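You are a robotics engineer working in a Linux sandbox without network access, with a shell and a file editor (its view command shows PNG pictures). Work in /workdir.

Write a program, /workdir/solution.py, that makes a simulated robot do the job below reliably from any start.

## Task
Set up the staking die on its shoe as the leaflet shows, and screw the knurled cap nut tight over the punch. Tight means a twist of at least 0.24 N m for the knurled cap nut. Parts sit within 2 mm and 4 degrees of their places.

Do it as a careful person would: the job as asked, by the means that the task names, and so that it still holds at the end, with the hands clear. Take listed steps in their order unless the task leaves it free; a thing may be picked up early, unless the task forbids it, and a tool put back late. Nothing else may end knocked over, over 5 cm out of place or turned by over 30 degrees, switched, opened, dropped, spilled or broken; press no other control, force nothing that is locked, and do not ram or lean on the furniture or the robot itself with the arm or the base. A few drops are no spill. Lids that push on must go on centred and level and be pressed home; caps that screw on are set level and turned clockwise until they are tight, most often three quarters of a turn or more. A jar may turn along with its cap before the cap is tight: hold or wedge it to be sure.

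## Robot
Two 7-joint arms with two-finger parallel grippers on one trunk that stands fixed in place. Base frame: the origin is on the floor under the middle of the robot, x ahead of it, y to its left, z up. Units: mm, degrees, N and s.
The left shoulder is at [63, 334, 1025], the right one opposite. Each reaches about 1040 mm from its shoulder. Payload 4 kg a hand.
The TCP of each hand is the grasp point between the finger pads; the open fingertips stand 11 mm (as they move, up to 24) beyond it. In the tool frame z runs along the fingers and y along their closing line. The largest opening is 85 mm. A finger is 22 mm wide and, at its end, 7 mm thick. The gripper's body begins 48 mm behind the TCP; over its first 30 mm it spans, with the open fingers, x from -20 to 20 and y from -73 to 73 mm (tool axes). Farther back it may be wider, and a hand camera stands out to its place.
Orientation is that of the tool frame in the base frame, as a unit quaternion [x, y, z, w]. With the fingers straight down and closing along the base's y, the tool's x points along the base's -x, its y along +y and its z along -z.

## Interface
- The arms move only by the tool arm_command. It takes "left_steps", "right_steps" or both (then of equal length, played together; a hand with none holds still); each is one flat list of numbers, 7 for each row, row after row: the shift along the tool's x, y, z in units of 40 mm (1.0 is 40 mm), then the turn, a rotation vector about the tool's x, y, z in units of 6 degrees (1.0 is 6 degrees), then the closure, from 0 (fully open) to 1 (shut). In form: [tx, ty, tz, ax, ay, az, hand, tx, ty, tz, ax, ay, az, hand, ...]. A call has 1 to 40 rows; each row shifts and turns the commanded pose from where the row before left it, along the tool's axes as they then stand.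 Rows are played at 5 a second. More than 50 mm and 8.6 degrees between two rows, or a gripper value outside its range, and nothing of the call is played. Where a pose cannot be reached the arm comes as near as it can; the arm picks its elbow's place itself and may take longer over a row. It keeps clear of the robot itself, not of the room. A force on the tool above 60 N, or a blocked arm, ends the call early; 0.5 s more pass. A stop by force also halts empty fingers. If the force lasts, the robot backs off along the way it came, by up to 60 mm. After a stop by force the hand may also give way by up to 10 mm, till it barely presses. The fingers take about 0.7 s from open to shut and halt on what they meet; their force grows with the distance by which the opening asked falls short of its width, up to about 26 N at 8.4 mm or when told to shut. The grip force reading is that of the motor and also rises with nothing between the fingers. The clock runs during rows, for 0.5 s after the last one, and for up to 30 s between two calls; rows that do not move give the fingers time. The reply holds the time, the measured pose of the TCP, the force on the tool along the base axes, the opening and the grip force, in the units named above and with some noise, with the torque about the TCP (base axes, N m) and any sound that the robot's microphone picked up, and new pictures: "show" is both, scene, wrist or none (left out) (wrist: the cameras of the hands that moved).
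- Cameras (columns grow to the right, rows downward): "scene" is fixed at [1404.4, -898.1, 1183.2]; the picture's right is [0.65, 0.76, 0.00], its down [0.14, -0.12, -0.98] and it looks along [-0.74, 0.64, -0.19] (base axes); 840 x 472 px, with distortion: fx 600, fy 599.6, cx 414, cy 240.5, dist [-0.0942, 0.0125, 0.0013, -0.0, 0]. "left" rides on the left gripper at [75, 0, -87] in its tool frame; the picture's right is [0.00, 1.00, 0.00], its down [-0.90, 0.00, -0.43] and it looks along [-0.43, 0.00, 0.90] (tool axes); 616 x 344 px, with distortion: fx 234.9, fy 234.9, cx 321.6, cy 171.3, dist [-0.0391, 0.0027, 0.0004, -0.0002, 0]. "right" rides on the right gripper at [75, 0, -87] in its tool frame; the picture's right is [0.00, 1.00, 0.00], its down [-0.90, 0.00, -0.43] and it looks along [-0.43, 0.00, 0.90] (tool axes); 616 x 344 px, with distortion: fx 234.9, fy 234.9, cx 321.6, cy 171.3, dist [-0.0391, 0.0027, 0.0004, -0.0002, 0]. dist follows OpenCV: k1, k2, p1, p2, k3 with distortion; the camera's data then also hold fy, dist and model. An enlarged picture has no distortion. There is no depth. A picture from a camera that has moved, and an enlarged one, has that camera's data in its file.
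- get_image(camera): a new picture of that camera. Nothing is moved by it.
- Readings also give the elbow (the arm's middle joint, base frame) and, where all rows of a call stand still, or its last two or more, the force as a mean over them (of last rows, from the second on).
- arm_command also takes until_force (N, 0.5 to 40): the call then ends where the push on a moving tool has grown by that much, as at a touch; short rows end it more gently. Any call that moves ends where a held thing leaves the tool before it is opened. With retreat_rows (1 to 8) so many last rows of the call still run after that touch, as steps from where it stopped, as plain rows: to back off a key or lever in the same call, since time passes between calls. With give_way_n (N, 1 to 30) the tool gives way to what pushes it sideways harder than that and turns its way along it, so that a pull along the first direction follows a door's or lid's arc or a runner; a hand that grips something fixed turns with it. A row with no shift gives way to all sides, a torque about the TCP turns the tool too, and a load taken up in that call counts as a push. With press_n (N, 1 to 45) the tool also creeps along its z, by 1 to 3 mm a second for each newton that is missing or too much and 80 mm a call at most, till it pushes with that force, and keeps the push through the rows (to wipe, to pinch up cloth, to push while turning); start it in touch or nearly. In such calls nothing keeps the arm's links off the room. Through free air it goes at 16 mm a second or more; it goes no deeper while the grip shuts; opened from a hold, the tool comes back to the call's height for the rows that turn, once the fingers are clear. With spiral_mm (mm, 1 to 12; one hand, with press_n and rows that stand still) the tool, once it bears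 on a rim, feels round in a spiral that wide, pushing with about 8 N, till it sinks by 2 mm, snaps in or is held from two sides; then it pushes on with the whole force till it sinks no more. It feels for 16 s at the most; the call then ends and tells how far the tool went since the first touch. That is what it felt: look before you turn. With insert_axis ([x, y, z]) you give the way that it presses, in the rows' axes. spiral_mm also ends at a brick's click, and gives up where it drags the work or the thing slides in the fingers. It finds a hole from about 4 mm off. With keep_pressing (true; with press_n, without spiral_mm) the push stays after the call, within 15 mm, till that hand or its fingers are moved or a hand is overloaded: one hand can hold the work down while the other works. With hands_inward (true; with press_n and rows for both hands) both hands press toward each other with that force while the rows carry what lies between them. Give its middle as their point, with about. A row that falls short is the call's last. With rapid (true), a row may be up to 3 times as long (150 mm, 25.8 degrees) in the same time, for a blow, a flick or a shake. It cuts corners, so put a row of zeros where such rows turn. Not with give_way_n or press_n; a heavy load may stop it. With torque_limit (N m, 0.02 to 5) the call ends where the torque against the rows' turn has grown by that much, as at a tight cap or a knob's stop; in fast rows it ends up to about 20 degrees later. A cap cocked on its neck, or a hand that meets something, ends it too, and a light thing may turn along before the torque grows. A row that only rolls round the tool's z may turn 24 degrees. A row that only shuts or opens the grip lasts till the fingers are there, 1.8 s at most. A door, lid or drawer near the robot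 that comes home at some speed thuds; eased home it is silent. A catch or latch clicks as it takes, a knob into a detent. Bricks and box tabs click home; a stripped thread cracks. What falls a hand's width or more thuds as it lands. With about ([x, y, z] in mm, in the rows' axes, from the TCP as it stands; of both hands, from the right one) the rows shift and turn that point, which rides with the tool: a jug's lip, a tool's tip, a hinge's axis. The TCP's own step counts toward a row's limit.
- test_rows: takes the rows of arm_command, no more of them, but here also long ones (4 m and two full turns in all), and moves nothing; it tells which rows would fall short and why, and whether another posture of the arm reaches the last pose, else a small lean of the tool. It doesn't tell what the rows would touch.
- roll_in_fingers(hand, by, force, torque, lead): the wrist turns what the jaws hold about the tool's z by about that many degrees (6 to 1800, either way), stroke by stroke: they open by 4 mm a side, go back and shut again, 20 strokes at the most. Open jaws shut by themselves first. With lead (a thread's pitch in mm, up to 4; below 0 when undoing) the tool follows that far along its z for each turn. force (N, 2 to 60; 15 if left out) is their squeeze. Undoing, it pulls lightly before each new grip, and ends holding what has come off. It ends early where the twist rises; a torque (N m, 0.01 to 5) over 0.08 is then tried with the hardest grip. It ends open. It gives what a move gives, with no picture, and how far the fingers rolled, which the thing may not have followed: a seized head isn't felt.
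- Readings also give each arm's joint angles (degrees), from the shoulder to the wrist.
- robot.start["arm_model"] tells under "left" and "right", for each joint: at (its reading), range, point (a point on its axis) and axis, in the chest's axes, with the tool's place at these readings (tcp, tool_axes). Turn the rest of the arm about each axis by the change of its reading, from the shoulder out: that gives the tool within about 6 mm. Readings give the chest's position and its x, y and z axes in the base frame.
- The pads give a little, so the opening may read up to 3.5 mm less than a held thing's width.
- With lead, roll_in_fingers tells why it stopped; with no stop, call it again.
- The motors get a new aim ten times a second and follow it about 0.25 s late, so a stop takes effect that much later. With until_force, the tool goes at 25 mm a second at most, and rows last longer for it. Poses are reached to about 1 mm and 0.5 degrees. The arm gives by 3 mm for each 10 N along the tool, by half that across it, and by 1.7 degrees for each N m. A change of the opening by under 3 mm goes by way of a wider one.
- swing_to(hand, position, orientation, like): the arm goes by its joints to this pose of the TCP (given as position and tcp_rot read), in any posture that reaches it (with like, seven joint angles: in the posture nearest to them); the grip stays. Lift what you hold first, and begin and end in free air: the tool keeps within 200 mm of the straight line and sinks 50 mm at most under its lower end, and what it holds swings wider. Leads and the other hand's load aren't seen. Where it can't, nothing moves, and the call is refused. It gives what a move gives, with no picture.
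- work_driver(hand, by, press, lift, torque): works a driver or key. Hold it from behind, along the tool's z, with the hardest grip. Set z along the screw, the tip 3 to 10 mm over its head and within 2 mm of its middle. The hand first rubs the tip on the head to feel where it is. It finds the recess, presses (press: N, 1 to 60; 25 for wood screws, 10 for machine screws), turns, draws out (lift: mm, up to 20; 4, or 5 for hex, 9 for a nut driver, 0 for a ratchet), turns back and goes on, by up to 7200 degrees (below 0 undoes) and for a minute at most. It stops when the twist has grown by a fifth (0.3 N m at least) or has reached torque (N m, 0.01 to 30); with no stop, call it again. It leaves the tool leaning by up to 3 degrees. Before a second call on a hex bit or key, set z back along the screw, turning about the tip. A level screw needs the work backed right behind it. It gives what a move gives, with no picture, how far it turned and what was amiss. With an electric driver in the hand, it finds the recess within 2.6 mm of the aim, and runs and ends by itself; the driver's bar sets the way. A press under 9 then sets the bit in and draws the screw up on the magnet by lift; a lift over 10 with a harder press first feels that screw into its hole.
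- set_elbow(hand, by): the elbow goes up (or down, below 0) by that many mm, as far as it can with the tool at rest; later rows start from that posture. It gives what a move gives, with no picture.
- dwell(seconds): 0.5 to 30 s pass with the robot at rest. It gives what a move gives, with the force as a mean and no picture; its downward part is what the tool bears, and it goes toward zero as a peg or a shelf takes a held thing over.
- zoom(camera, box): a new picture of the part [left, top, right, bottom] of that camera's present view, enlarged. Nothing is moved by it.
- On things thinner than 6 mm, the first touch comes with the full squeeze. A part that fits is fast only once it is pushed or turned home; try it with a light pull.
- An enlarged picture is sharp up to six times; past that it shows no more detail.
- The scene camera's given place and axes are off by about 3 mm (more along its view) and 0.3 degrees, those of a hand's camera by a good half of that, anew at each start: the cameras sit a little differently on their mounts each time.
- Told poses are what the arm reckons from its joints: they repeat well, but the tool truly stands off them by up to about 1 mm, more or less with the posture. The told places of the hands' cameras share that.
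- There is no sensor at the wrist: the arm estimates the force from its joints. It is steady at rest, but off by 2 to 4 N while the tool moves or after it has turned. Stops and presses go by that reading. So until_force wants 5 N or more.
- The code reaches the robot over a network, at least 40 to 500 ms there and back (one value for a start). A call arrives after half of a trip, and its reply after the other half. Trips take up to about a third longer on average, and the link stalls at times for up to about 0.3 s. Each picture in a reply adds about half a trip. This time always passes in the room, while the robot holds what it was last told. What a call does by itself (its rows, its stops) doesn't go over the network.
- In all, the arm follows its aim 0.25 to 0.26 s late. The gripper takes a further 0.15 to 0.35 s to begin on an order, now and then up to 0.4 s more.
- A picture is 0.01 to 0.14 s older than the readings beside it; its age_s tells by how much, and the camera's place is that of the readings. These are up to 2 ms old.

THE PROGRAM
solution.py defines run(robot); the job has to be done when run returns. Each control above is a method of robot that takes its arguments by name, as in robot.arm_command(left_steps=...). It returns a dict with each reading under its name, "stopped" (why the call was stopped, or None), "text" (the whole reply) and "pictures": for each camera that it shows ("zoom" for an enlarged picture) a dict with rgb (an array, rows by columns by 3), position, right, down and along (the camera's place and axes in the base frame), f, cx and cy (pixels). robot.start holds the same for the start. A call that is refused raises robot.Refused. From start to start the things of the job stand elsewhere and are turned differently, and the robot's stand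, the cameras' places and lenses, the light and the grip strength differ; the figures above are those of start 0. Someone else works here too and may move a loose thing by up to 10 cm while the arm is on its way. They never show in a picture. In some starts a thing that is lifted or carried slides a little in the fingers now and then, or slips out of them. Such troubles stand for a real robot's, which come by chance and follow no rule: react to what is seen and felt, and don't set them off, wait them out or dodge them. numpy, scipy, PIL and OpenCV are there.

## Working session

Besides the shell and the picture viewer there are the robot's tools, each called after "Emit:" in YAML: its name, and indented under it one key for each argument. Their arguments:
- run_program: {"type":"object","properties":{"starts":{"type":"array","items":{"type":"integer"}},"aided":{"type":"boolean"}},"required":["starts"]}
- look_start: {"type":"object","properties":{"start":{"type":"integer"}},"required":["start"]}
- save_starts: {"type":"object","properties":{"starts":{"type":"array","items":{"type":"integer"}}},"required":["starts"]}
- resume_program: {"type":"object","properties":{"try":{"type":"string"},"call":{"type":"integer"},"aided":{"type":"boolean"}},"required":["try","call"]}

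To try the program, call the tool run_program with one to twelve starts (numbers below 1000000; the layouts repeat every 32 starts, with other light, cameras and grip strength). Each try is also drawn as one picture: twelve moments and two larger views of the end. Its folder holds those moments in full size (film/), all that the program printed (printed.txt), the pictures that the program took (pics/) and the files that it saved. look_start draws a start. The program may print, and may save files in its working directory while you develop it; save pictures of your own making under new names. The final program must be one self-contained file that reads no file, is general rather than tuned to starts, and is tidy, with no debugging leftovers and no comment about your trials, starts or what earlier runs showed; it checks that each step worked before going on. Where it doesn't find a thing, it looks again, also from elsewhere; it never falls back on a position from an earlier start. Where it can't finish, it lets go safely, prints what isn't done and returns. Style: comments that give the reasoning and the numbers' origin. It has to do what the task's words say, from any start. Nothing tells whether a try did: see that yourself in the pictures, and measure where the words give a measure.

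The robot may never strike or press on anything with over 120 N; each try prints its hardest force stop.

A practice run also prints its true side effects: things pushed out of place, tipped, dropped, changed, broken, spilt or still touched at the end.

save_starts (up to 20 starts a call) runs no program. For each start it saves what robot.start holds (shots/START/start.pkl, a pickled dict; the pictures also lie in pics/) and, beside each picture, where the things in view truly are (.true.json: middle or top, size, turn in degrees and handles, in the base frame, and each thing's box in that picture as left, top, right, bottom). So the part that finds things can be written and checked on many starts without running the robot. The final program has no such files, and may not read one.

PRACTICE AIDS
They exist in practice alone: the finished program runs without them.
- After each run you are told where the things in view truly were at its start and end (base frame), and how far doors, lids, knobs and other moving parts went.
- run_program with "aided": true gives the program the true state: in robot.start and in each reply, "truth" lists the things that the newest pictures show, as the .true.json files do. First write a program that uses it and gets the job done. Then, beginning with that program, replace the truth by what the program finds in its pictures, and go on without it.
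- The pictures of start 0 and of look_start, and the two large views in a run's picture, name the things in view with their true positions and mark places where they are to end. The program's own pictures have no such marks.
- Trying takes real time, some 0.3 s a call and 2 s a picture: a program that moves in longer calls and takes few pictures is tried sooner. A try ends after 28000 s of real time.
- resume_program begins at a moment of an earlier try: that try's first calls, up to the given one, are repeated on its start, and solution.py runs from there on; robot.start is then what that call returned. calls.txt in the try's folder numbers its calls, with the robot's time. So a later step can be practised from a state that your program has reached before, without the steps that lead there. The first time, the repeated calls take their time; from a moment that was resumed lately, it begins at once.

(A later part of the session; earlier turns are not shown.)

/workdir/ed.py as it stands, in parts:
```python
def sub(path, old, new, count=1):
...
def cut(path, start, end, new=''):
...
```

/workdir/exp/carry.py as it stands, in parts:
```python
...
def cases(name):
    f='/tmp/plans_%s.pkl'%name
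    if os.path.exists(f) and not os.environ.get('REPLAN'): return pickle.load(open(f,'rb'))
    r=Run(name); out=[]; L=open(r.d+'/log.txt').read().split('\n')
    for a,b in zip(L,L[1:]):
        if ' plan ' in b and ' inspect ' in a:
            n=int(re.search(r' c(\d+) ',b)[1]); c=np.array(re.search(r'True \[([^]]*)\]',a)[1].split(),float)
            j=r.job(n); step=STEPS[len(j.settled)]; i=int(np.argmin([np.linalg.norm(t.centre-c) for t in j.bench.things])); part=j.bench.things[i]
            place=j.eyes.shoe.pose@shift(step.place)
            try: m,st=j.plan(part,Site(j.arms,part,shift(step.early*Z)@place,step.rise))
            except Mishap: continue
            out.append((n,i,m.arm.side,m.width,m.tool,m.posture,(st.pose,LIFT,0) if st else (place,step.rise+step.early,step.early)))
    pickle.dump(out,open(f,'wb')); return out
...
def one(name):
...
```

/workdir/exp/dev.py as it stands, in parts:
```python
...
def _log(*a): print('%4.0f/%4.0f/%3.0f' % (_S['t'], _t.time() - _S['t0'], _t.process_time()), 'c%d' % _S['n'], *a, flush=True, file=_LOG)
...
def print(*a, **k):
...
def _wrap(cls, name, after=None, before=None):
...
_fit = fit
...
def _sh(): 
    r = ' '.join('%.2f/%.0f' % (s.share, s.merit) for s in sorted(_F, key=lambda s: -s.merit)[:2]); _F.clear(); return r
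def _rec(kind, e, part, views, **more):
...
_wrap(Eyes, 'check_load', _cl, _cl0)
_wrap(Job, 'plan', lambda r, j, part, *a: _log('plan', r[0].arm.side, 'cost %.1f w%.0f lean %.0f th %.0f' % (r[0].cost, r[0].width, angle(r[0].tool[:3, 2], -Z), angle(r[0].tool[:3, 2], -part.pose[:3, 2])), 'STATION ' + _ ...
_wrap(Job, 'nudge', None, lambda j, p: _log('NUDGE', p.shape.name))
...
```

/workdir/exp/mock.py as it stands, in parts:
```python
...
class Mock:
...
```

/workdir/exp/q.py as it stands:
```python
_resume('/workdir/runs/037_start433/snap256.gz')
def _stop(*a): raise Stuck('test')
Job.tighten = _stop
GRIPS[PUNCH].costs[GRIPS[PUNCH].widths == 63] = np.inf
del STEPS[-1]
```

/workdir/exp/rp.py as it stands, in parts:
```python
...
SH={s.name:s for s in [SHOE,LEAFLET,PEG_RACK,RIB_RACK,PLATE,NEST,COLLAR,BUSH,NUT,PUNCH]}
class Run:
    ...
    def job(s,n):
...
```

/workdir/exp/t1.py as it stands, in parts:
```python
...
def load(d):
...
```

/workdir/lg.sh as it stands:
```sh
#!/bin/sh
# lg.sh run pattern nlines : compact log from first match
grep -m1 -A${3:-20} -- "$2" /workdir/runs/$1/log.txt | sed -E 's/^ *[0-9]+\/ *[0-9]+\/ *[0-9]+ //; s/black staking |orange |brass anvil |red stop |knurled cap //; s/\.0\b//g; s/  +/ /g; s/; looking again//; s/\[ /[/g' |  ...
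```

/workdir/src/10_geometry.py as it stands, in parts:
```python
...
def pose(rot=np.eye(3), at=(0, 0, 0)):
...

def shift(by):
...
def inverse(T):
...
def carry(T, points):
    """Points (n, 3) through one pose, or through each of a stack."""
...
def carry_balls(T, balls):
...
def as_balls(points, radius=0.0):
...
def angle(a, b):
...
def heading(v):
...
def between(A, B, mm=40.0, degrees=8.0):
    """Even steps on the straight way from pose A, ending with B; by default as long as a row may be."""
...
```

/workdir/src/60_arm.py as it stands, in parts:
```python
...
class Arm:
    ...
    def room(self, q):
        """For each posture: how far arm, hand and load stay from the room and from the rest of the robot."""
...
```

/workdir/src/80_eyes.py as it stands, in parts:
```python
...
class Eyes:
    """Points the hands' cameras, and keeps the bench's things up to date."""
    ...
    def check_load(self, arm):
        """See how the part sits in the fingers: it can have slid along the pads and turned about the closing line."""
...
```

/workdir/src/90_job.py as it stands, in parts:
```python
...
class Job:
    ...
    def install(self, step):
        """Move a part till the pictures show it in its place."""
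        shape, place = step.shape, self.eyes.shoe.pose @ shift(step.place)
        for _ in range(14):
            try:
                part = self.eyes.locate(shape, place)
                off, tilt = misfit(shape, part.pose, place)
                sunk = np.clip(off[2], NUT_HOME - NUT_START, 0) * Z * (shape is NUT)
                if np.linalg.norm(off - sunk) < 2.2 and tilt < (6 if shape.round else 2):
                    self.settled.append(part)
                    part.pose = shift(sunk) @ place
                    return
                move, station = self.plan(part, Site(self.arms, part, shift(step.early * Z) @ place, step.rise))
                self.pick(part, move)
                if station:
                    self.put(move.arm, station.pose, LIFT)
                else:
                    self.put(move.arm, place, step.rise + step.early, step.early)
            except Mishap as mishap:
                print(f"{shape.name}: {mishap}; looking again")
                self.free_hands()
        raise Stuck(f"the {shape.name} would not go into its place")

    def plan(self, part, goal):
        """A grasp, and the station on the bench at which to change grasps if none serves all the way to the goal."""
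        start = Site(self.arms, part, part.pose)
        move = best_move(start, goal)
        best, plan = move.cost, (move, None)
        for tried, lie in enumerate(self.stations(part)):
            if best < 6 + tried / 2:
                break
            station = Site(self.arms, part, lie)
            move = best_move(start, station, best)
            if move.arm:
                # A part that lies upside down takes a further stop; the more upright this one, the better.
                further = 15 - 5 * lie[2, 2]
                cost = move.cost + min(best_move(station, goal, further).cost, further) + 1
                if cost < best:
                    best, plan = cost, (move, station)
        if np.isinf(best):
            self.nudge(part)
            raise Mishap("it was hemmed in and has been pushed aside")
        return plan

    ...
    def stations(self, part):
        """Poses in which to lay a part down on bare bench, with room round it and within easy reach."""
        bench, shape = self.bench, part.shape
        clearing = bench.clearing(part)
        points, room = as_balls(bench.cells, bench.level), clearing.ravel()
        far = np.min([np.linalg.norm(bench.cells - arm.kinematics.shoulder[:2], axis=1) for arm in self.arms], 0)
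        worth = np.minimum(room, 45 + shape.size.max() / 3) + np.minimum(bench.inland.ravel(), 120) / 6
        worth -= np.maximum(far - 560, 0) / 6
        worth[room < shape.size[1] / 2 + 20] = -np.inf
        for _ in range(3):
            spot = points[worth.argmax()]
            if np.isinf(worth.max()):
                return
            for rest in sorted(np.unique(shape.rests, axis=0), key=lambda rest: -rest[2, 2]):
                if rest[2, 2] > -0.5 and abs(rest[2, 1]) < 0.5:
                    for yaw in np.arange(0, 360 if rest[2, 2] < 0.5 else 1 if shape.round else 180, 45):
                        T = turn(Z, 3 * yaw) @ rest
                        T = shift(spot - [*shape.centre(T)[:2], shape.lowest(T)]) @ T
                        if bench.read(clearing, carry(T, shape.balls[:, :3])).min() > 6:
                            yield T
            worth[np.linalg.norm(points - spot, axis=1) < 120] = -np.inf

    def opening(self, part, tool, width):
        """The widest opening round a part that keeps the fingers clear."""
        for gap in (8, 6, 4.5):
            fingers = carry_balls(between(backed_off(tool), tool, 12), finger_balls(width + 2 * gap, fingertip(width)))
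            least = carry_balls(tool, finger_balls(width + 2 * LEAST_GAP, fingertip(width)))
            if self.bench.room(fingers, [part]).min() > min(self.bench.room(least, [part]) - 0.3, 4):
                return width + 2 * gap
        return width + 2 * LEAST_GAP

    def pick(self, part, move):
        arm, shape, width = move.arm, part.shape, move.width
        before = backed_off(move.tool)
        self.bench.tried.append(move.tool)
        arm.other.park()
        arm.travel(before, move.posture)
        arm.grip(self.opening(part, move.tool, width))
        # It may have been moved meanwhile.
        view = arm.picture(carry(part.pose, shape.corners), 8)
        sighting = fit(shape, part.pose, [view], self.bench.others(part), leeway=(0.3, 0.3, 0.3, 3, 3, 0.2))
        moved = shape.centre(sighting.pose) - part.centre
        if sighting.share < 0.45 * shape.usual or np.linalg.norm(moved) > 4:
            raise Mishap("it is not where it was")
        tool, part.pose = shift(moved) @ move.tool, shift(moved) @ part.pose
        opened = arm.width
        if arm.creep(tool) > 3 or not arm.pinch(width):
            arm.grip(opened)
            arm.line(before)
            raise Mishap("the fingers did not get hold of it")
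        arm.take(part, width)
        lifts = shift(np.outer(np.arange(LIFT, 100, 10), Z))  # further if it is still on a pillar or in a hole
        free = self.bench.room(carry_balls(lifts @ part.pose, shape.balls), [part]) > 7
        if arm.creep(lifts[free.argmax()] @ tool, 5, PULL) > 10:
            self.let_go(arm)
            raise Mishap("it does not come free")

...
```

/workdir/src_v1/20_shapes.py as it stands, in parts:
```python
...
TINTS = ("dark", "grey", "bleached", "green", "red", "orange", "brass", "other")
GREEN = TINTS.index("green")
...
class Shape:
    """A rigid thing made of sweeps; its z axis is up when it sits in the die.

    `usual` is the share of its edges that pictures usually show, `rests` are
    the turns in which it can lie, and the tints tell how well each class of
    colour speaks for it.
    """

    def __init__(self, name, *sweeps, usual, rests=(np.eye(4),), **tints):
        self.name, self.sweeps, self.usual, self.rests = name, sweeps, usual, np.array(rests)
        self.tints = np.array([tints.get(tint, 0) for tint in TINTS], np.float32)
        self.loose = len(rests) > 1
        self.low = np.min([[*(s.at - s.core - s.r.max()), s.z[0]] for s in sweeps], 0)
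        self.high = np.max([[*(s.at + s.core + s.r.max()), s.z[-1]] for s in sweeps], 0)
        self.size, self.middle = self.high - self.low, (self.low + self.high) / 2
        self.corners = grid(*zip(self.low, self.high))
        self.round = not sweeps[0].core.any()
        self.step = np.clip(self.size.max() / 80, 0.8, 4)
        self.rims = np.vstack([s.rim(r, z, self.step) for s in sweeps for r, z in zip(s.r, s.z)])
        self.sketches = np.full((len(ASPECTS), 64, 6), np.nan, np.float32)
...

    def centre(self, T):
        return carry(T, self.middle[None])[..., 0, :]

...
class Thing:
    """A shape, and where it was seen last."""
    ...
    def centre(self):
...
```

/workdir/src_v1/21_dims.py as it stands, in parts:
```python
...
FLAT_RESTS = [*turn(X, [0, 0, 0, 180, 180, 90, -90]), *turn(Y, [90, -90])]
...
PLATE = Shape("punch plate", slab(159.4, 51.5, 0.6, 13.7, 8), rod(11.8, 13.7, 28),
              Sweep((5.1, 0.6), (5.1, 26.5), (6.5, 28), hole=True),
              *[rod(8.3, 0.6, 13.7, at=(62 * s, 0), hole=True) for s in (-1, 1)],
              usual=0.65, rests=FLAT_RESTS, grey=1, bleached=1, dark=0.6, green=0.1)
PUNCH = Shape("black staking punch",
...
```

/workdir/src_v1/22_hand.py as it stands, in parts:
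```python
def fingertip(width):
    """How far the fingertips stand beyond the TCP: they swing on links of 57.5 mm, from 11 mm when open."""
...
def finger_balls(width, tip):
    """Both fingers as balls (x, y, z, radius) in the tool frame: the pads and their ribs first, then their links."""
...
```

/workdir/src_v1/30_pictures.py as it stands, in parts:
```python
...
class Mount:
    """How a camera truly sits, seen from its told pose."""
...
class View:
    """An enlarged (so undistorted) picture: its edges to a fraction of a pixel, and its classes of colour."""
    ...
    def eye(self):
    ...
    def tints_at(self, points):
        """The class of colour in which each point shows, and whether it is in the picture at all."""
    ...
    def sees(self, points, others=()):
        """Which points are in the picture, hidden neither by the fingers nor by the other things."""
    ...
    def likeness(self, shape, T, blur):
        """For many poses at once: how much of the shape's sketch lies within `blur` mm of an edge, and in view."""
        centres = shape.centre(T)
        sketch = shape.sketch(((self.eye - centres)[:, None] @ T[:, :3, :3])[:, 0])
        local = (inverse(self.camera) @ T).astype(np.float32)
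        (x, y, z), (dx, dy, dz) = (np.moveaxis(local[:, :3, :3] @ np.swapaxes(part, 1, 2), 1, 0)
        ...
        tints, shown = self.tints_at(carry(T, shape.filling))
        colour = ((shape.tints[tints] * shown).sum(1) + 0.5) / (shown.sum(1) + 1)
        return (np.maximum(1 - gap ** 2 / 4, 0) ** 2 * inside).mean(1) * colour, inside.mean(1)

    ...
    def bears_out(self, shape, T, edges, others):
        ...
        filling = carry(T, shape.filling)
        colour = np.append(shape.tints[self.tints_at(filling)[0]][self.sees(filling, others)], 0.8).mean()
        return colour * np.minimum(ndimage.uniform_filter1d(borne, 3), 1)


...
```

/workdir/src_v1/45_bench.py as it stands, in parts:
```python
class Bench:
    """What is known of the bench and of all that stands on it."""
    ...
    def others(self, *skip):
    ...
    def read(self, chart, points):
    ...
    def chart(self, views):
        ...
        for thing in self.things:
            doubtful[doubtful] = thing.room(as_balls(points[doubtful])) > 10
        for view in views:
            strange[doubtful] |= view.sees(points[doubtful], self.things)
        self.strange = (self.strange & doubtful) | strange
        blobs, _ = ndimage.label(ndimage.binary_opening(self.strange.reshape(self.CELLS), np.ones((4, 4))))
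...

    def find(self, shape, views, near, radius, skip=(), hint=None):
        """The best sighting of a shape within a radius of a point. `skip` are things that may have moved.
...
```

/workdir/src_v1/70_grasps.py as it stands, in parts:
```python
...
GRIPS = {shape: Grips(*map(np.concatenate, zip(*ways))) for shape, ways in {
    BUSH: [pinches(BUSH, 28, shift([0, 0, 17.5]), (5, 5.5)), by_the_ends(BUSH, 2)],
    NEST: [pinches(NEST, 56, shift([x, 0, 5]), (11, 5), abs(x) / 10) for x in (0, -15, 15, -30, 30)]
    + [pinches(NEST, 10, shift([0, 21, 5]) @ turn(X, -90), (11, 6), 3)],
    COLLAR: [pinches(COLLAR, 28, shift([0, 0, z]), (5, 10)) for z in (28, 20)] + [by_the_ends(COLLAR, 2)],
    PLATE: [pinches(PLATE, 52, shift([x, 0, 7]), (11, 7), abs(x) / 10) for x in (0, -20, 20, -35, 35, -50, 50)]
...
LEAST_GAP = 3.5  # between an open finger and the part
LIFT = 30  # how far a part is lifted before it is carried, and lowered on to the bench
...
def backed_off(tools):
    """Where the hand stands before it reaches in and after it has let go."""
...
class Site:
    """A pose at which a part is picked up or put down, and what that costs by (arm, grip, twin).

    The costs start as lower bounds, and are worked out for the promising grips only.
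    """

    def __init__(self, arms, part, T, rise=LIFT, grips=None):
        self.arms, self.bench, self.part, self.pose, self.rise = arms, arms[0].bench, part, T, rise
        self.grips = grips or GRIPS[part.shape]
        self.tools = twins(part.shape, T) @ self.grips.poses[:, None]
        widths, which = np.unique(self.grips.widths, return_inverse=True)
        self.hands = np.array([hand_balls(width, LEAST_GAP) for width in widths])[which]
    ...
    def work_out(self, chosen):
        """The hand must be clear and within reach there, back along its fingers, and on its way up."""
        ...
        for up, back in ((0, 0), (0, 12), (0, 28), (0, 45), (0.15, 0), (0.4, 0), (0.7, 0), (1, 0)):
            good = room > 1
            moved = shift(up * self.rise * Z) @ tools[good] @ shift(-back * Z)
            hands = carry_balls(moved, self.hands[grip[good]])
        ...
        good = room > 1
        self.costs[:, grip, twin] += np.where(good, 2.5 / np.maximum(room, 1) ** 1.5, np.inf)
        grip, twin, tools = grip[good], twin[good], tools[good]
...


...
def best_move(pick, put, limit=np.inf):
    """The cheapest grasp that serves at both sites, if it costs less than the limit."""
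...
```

View /tmp/a.png

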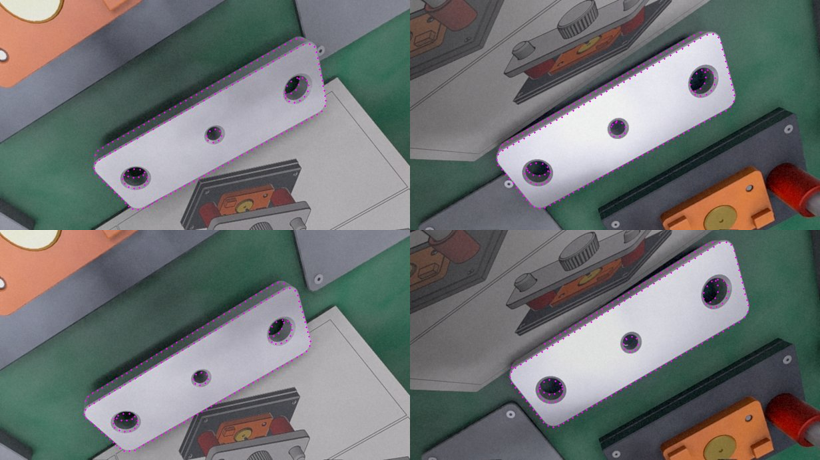

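```bash
cd /workdir && export OMP_NUM_THREADS=1; python3 - <<'EOF'
exec(open('/workdir/exp/rp.py').read())
r=Run('048_start483')
for n in (258,377):
    j=r.job(n); part=[t for t in j.bench.things if t.shape is PLATE][-1]
    s=Site(j.arms,part,part.pose); s.work_out(np.arange(len(s.known)))
    ok=np.isfinite(s.costs).any(0); lean=angle(s.tools[...,:3,2],-Z)*np.sign(s.tools[...,0,2])
    print(n,'start leans',np.unique(lean[ok].round()), np.unique(s.grips.widths[ok.any(1)]))
    for lie in j.stations(part):
        st=Site(j.arms,part,lie); st.work_out(np.arange(len(st.known))); o=np.isfinite(st.costs).any(0)
        if lie[2,2]<.5 and n==258: print(PLATE.centre(lie).round(),round(heading(lie[:3,2])),np.unique(angle(st.tools[...,:3,2],-Z)[o].round()).max(initial=-1),end='; ')
    print([(h,(d<1).sum()) for h,d in j.bench.clutter])
EOF
```

```text
258 start leans [] []
[524.  24. 820.] 180 90.0; [524.  24. 820.] -45 90.0; [524.  24. 820.] 90 90.0; [524.  24. 820.] -135 90.0; [524.  24. 820.] 0 90.0; [524.  24. 820.] 135 90.0; [524.  24. 820.] -90 90.0; [524.  24. 820.] 45 90.0; [524.  24. 820.] 0 90.0; [524.  24. 820.] 135 90.0; [524.  24. 820.] -90 90.0; [524.  24. 820.] 45 90.0; [524.  24. 820.] 180 90.0; [524.  24. 820.] -45 90.0; [524.  24. 820.] 90 90.0; [524.  24. 820.] -135 90.0; [364. 528. 820.] 180 90.0; [364. 528. 820.] -45 22.0; [364. 528. 820.] 90 90.0; [364. 528. 820.] -135 22.0; [364. 528. 820.] 0 90.0; [364. 528. 820.] 135 15.0; [364. 528. 820.] -90 90.0; [364. 528. 820.] 45 23.0; [364. 528. 820.] 0 90.0; [364. 528. 820.] 135 15.0; [364. 528. 820.] -90 90.0; [364. 528. 820.] 45 23.0; [364. 528. 820.] 180 90.0; [364. 528. 820.] -45 22.0; [364. 528. 820.] 90 90.0; [364. 528. 820.] -135 22.0; [864. 212. 820.] 180 82.0; [864. 212. 820.] -45 75.0; [864. 212. 820.]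 90 75.0; [864. 212. 820.] -135 90.0; [864. 212. 820.] 0 75.0; [864. 212. 820.] 135 90.0; [864. 212. 820.] -90 68.0; [864. 212. 820.] 45 90.0; [864. 212. 820.] 0 75.0; [864. 212. 820.] 135 90.0; [864. 212. 820.] -90 68.0; [864. 212. 820.] 45 90.0; [864. 212. 820.] 180 82.0; [864. 212. 820.] -45 75.0; [864. 212. 820.] 90 75.0; [864. 212. 820.] -135 90.0; [(42, np.int64(3307)), (270, np.int64(2229))]
377 start leans [] []
[(42, np.int64(3253)), (270, np.int64(2229))]
```

```bash
cd /workdir && export OMP_NUM_THREADS=1; cat > exp/map.py <<'EOF'
def mapim(j):
    b=j.bench; im=np.full((*b.CELLS,3),60,np.uint8); im[b.inland>0]=(130,130,130); im[b.bare.reshape(b.CELLS)]=(40,140,70); im[b.strange.reshape(b.CELLS)]=(230,230,0)
    for (h,d),c in zip(b.clutter,[(255,140,0),(255,0,0)]): im[d<1]=c
    im=cv2.resize(im,None,fx=2,fy=2,interpolation=0)
    for t in b.things:
        p=((carry(t.pose,t.shape.rims[:,:3])[:,:2]-b.CORNER)/b.CELL*2+1).astype(int).clip(0,np.array(im.shape[:2])-1); im[p[:,0],p[:,1]]=255
    return np.rot90(im)[10:470,60:520]
EOF
python3 - <<'EOF'
exec(open('/workdir/exp/rp.py').read());exec(open('/workdir/exp/map.py').read())
r=Run('048_start483'); print(sorted(r.snaps)[:22])
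Image.fromarray(np.hstack([mapim(r.job(n)) for n in (min(r.snaps),258)])).save('/tmp/a.png')
j=r.job(258); part=[t for t in j.bench.things if t.shape is PLATE][-1]
s=Site(j.arms,part,part.pose); g,t=np.nonzero(np.isfinite(s.costs[0])); H=carry_balls(s.tools[g,t],s.hands[g]); print(len(g), j.bench.room(H,[part]).max())
for o in j.bench.others(part): print(o.shape.name,o.centre.round(),o.room(H.reshape(-1,4)).reshape(len(g),-1).min(1).max().round(1),end='; ')
j.bench.clutter=[]; print(j.bench.room(H,[part]).max())
EOF
```

```text
[56, 64, 80, 89, 97, 106, 121, 137, 146, 155, 175, 186, 194, 209, 218, 226, 235, 258, 265, 274, 282, 293]
1234 0.9319795625046483
leaflet [632. 375. 879.] 0.9; shoe [565. 155. 787.] 25.3; rack with pegs [725. 120. 768.] 202.8; rack with ribs [400. 120. 745.] 128.7; brass anvil bush [565. 155. 761.] 68.7; red stop collar [627. 155. 781.] 130.3; red stop collar [503. 155. 781.] 60.8; black staking punch [791. -27. 748.] 364.4; knurled cap nut [696. 170. 768.] 153.5; orange nest plate [565. 155. 769.] 45.8; 0.9319795625046483
```

View /tmp/a.png

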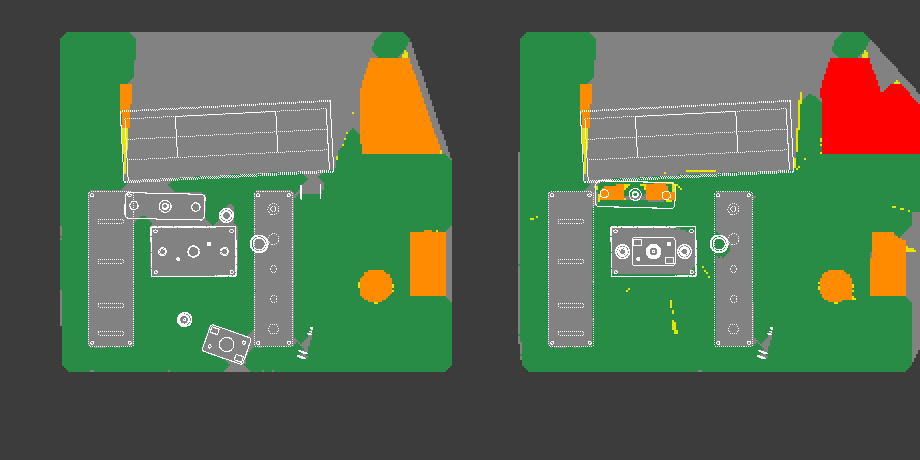

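```bash
cd /workdir && cp -r src src_v2 && python3 - <<'EOF'
from ed import *
sub('src/45_bench.py','''            doubtful[doubtful] = thing.room(as_balls(points[doubtful])) > 10
        for view in views:
            strange[doubtful] |= view.sees(points[doubtful], self.things)
''','''            doubtful[doubtful] = thing.room(as_balls(points[doubtful] + 6 * Z)) > 10
        for view in views:
            self.strange[doubtful] &= ~view.sees(points[doubtful])  # it may have been a part that is known by now
            strange[doubtful] |= view.sees(points[doubtful], self.things)
''')
sub('src/70_grasps.py','''    The costs start as lower bounds, and are worked out for the promising grips only.
    """

    def __init__(self, arms, part, T, rise=LIFT, grips=None):
        self.arms, self.bench, self.part, self.pose, self.rise = arms, arms[0].bench, part, T, rise
        self.grips = grips or GRIPS[part.shape]
''','''    The costs start as lower bounds, and are worked out for the promising grips
    only. `margin` is how far the open hand has to stay from everything else.
    """

    def __init__(self, arms, part, T, rise=LIFT, grips=None, margin=1.0):
        self.arms, self.bench, self.part, self.pose, self.rise = arms, arms[0].bench, part, T, rise
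        self.grips, self.margin = grips or GRIPS[part.shape], margin
''')
sub('src/70_grasps.py','good = room > 1\n','good = room > self.margin\n',2)
sub('src/70_grasps.py','''np.where(good, 2.5 / np.maximum(room, 1) ** 1.5, np.inf)''','''np.where(good, 2.5 / np.maximum(room, 1) ** 1.5 + 10 * np.maximum(1 - room, 0), np.inf)''')
sub('src/70_grasps.py','''        self.costs[:, grip, twin] += np.where(good, 2.5 / np.maximum(room, 1) ** 1.5 + 10 * np.maximum(1 - room, 0), np.inf)
''','''        cramped = 2.5 / np.maximum(room, 1) ** 1.5 + 10 * np.maximum(1 - room, 0)
        self.costs[:, grip, twin] += np.where(good, cramped, np.inf)
''')
sub('src/90_job.py','''        for _ in range(14):
            try:''','''        for tried in range(16):
            try:''')
sub('src/90_job.py','''                move, station = self.plan(part, Site(self.arms, part, shift(step.early * Z) @ place, step.rise))
''','''                # As the tries wear on, the fingers make do with less room.
                start = Site(self.arms, part, part.pose, margin=np.interp(tried, [1, 5], [1, -1.5]))
                move, station = self.plan(start, Site(self.arms, part, shift(step.early * Z) @ place, step.rise))
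''')
sub('src/90_job.py','''    def plan(self, part, goal):''','''    def plan(self, start, goal):''')
sub('src/90_job.py','''        start = Site(self.arms, part, part.pose)
        move = best_move(start, goal)
''','''        part, move = start.part, best_move(start, goal)
''')
sub('src/90_job.py','''                if rest[2, 2] > -0.5 and abs(rest[2, 1]) < 0.5:
                    for yaw in np.arange(0, 360 if rest[2, 2] < 0.5 else 1 if shape.round else 180, 45):''','''                if abs(rest[2, 1]) < 0.5:  # from its long edge, no grasp turns a plate flat
                    for yaw in np.arange(0, 360 if abs(rest[2, 2]) < 0.5 else 1 if shape.round else 180, 45):''')
cut('src/90_job.py','    def opening(self','    def pick(self','''    def opening(self, part, tool, width):
        """The opening that shares out the room between a part and what is next to it; in doubt, the wider one."""
        def worth(gap):
            fingers = carry_balls(between(backed_off(tool), tool, 12), finger_balls(width + 2 * gap, fingertip(width)))
            return min(gap, self.bench.room(fingers, [part]).min() + LEAST_GAP - 1) + gap / 10
        return width + 2 * max((1.5, 2.5, LEAST_GAP, 4.5, 6, 8), key=worth)

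''')
sub('exp/dev.py',"_wrap(Job, 'plan', lambda r, j, part, *a: _log(","_wrap(Job, 'plan', lambda r, j, s, *a: (part := s.part) and _log(")
sub('exp/carry.py','j.plan(part,Site(','j.plan(Site(j.arms,part,part.pose),Site(')
EOF
grep -n "LEAST_GAP =" src/*; echo "_resume('/workdir/runs/048_start483/snap235.gz')" > exp/q.py; ./build.sh dev q; awk 'length>120{print FILENAME": "FNR}' src/*.py
```

```text
src/70_grasps.py:45:LEAST_GAP = 3.5  # between an open finger and the part
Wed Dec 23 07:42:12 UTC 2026
```

Emit:
resume_program:
  try: "048_start483"
  call: 235
  aided: true

```text
start 483: the program ran to its end; ended at 1391 s after 534 calls; force stops 0; side effects: none; picture: runs/049_start483/film.png
truly, at the start (base frame, mm): brass anvil bush middle [547.0, 19.0, 752.0], turned 30.0 degrees; orange nest plate middle [631.0, -31.0, 748.0], turned 161.0 degrees; punch plate middle [508.0, 245.0, 757.0], turned -1.0 degrees; black staking punch middle [791.0, -27.0, 747.0], turned -19.0 degrees; red stop collar middle [631.0, 227.0, 760.0], turned 99.0 degrees; red stop collar middle [800.0, 274.0, 754.0], turned -89.0 degrees; knurled cap nut middle [696.0, 171.0, 766.0], turned -43.0 degrees; leaflet middle [633.0, 401.0, 873.0], turned 3.0 degrees
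truly, at the end (base frame, mm): brass anvil bush middle [565.0, 155.0, 760.0], turned 46.0 degrees; orange nest plate middle [565.0, 155.0, 768.0], turned -180.0 degrees; punch plate middle [565.0, 155.0, 814.0], turned 0.0 degrees; red stop collar middle [627.0, 155.0, 780.0], turned 88.0 degrees; red stop collar middle [503.0, 155.0, 780.0], turned -125.0 degrees; knurled cap nut middle [565.0, 155.0, 830.0], turned -86.0 degrees
Done: the die is set up, and the cap nut is home and stands a twist of 0.32 N m.
```

```bash
cd /workdir && ./lg.sh 049_start483 "c" 80 150 | grep -v -E "drift|moments|stop " | head -36
```

```text
c9 inspect punch plate False [565.1 154.8 814.9] y-180 t0.1 0.10/-39 0.10/-39 [([528, 269, 754], 180)]
c15 add punch plate [528.1 268.3 753.6] y178 t179.3 0.84/1157 0.84/1157
c23 inspect punch plate True [528.7 268.7 754.5] y178 t178.8 0.73/997 0.73/997 [([528, 269, 754], 180)]
c23 plan left cost 13 w52 lean 8 th 173 STATION [524. 24. 820.3] y45 t90
c30 took 52 last look 0.62/406
c37 load shift [0. 0. 0.] turn [0. 0. 0.] [524.4 24.3 850.9] y45 t89.7 0.22/83 0.22/83 [([528, 28, 851], 85)]
c40 creep short 2.5 [1.4 -2.9 -1.1]
c51 inspect punch plate False [524. 24. 820.3] y45 t90 0.09/-77 0.09/-80 [([566, 55, 756], 169)]
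c57 add punch plate [566.4 54.8 755.3] y52 t169.4 0.71/983 0.71/983
c66 inspect punch plate True [566.8 54.8 756.2] y-128 t169.3 0.73/847 0.73/847 [([566, 55, 756], 169)]
c66 plan right cost 3 w52 lean 48 th 142 STATION [536. 8. 820.3] y-45 t90
c73 took 52 last look 0.48/293
c80 load shift [0. 0. 0.] turn [0. 0. 0.] [536.4 7.4 850.1] y-45 t90.1 0.15/32 0.15/32 [([536, 7, 849], 90)]
c95 inspect punch plate False [536. 8. 820.3] y-45 t90 0.34/378 0.33/362 [([535, 7, 820], 90)]
c101 add punch plate none 0.28/272 0.28/272
c135 add punch plate [979.8 551.1 767.5] y156 t104.2 0.41/293 0.39/264
c143 inspect punch plate False [979.8 551.1 767.5] y156 t104.2 0.06/-133 [([535, 7, 820], 90)]
c149 add punch plate none 0.19/92 0.19/73
c155 add punch plate none 0.22/156 0.26/154
c161 add punch plate [933.1 455.7 746.8] y159 t103.3 0.37/231 0.27/156
c169 inspect punch plate False [933.1 455.7 746.8] y159 t103.3 0.48/367 0.46/354 [([535, 7, 820], 90)]
c175 add punch plate none 0.25/190 0.25/185
c181 add punch plate none 0.24/107 0.24/87
c187 add punch plate none 0.30/149 0.24/131
c193 add punch plate none 0.29/266 0.29/265
c227 add punch plate [970.3 518.8 748.6] y156 t103.7 0.31/319 0.43/308
c235 inspect punch plate False [970.3 518.8 748.6] y156 t103.7 0.06/-145 [([535, 7, 820], 90)]
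c242 add punch plate none 0.28/260 0.22/151
c248 add punch plate [705.6 58.8 760.8] y90 t178.7 0.50/468 0.49/468
c256 inspect punch plate False [705.6 58.8 760.8] y90 t178.7 0.22/127 0.25/125 [([473, 73, 761], 5)]
c262 add punch plate [886.2 393.5 831.6] y20 t93 0.47/264 0.36/230
c272 inspect punch plate False [886.2 393.5 831.6] y20 t93 0.35/254 0.33/244 [([473, 73, 761], 5)]
c278 add punch plate none 0.25/156 0.28/137
c284 add punch plate [473.9 73.3 762.2] y127 t3.9 0.59/496 0.59/496
c292 inspect punch plate True [473.1 73.2 761.6] y-53 t5.3 0.76/1281 0.75/1271 [([473, 73, 761], 5)]
c292 plan left cost 2.4 w52 lean 5 th 0 
```

```bash
cd /workdir && python3 - <<'EOF'
from PIL import Image
d='runs/049_start483/'
o=Image.new('RGB',(900,506))
o.paste(Image.open(d+'d037_load.jpg').resize((450,253)),(0,0)); o.paste(Image.open(d+'d080_load.jpg').resize((450,253)),(450,0)); o.paste(Image.open(d+'d095_insp.jpg').resize((900,253)),(0,253)); o.save('/tmp/a.png')
EOF
```

```text
(no output)
```

View /tmp/a.png

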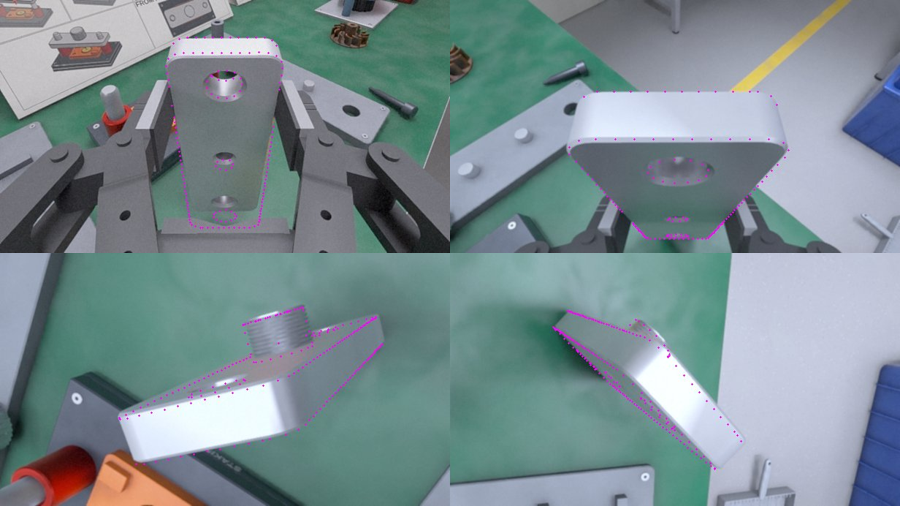

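```bash
cd /workdir && python3 - <<'EOF'
from ed import *
sub('src/20_shapes.py','''    the turns in which it can lie, and the tints tell how well each class of
    colour speaks for it.
    """

    def __init__(self, name, *sweeps, usual, rests=(np.eye(4),), **tints):
        self.name, self.sweeps, self.usual, self.rests = name, sweeps, usual, np.array(rests)
        self.tints = np.array([tints.get(tint, 0) for tint in TINTS], np.float32)
''','''    the turns in which it can lie, and the tints tell how well each class of
    colour speaks for it. Tipped up, it mirrors the bench's green by its `gloss`.
    """

    def __init__(self, name, *sweeps, usual, rests=(np.eye(4),), gloss=0.0, **tints):
        self.name, self.sweeps, self.usual, self.rests = name, sweeps, usual, np.array(rests)
        self.tints, self.gloss = np.array([tints.get(tint, 0) for tint in TINTS], np.float32), gloss
''')
sub('src/20_shapes.py','''    def centre(self, T):
''','''    def suits(self, tints, T):
        """How well these classes of colour (..., n) speak for the shape in each pose."""
        return self.tints[tints] + self.gloss * (tints == GREEN) * (1 - np.abs(T[..., 2, 2:3]))

    def centre(self, T):
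''')
sub('src/30_pictures.py','shape.tints[tints] * shown','shape.suits(tints, T) * shown')
sub('src/30_pictures.py','shape.tints[self.tints_at(filling)[0]][','shape.suits(self.tints_at(filling)[0], T)[')
sub('src/21_dims.py','usual=0.65, rests=FLAT_RESTS, grey=1,','usual=0.65, rests=FLAT_RESTS, gloss=0.9, grey=1,')
EOF
export OMP_NUM_THREADS=1; cat > exp/rerec.py <<'EOF'
exec(open('/workdir/exp/rp.py').read())
from types import SimpleNamespace as NS
def mk(v):
    C=v['camera']; return View(dict(rgb=cv2.imdecode(v['png'],1),f=v['f'],cx=v['centre'][0],cy=v['centre'][1],right=C[:3,0],down=C[:3,1],along=C[:3,2],position=C[:3,3]),Mount(),v['covers'])
F=[];_fit=fit
def fit(*a,**k): F.append(_fit(*a,**k)); return F[-1]
for r in pickle.load(open('/workdir/runs/%s/rec.pkl'%sys.argv[1],'rb')):
    if sys.argv[2] not in r['shape']: continue
    sh=SH[r['shape']]; b=Bench(r['level']); part=Thing(sh,r['before']); b.things=[Thing(SH[n],p) for n,p in r['others']]+[part]; V=[mk(v) for v in r['views']]; F.clear()
    if r['kind']=='inspect': s=b.find(sh,V,part.centre,12+sh.size.max()/4,[part],part.pose)
    else:
        Eyes([],b).check_load(NS(load=part,pose=r['tool'],held=inverse(r['tool'])@part.pose,span=r['span'],picture=lambda *a:V[0])); s=max(F,key=lambda s:s.merit)
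    print(r['n'],r['kind'],'%.2f/%.0f'%s[1:],sh.centre(s.pose).round(1),angle(s.pose[:3,2],Z).round(1),r['truth'])
EOF
python3 exp/rerec.py 049_start483 "punch plate"
```

```text
9 inspect 0.24/140 [557.9 199.7 772.4] 105.2 [([528.0, 269.0, 754.0], 180)]
23 inspect 0.74/1020 [528.7 268.7 753.6] 178.8 [([528.0, 269.0, 754.0], 180)]
37 load 0.33/167 [528.3  28.3 851.4] 85.1 [([528.0, 28.0, 851.0], 85)]
51 inspect 0.50/534 [565.3  52.8 770.3] 10.9 [([566.0, 55.0, 756.0], 169)]
66 inspect 0.72/837 [566.8  54.8 756.3] 169.3 [([566.0, 55.0, 756.0], 169)]
80 load 0.29/134 [536.9   7.1 849.7] 90.1 [([536.0, 7.0, 849.0], 90)]
95 inspect 0.36/402 [536.2   6.6 822.2] 90.0 [([535.0, 7.0, 820.0], 90)]
143 inspect 0.08/-93 [970.3 542.7 781.7] 105.7 [([535.0, 7.0, 820.0], 90)]
169 inspect 0.32/155 [977.1 448.9 819.8] 53.8 [([535.0, 7.0, 820.0], 90)]
235 inspect 0.06/-133 [967.4 516.8 755.7] 105.5 [([535.0, 7.0, 820.0], 90)]
256 inspect 0.23/145 [678.   54.7 795.5] 98.2 [([473.0, 73.0, 761.0], 5)]
272 inspect 0.24/156 [921.7 430.9 768.4] 96.8 [([473.0, 73.0, 761.0], 5)]
292 inspect 0.76/1285 [473.1  73.2 761.6] 5.3 [([473.0, 73.0, 761.0], 5)]
304 load 0.49/351 [566.2 154.6 854.7] 0.6 [([566.0, 155.0, 854.0], 1)]
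318 inspect 0.81/1247 [565.5 154.9 814.8] 0.4 [([565.0, 155.0, 814.0], 0)]
```

```bash
cd /workdir && wc -l src/*.py && cat build.sh && grep -n "gloss" src/*.py
```

```text
   11 src/00_about.py
  100 src/10_geometry.py
  155 src/20_shapes.py
   55 src/21_dims.py
   32 src/22_hand.py
  228 src/30_pictures.py
  108 src/40_search.py
  115 src/45_bench.py
   92 src/50_kinematics.py
  268 src/60_arm.py
  132 src/70_grasps.py
  202 src/80_eyes.py
   93 src/85_wrench.py
  268 src/90_job.py
 1859 total
#!/bin/sh
cd /workdir; cat src/*.py > solution.py; for f in "$@"; do cat exp/$f.py >> solution.py; done; python3 -c "
import time;t=time.time();exec(open('solution.py').read());print('ok %.1f'%(time.time()-t))"; date
src/20_shapes.py:64:    colour speaks for it. Tipped up, it mirrors the bench's green by its `gloss`.
src/20_shapes.py:67:    def __init__(self, name, *sweeps, usual, rests=(np.eye(4),), gloss=0.0, **tints):
src/20_shapes.py:69:        self.tints, self.gloss = np.array([tints.get(tint, 0) for tint in TINTS], np.float32), gloss
src/20_shapes.py:92:        return self.tints[tints] + self.gloss * (tints == GREEN) * (1 - np.abs(T[..., 2, 2:3]))
src/21_dims.py:35:              usual=0.65, rests=FLAT_RESTS, gloss=0.9, grey=1, bleached=1, dark=0.6, green=0.1)
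```

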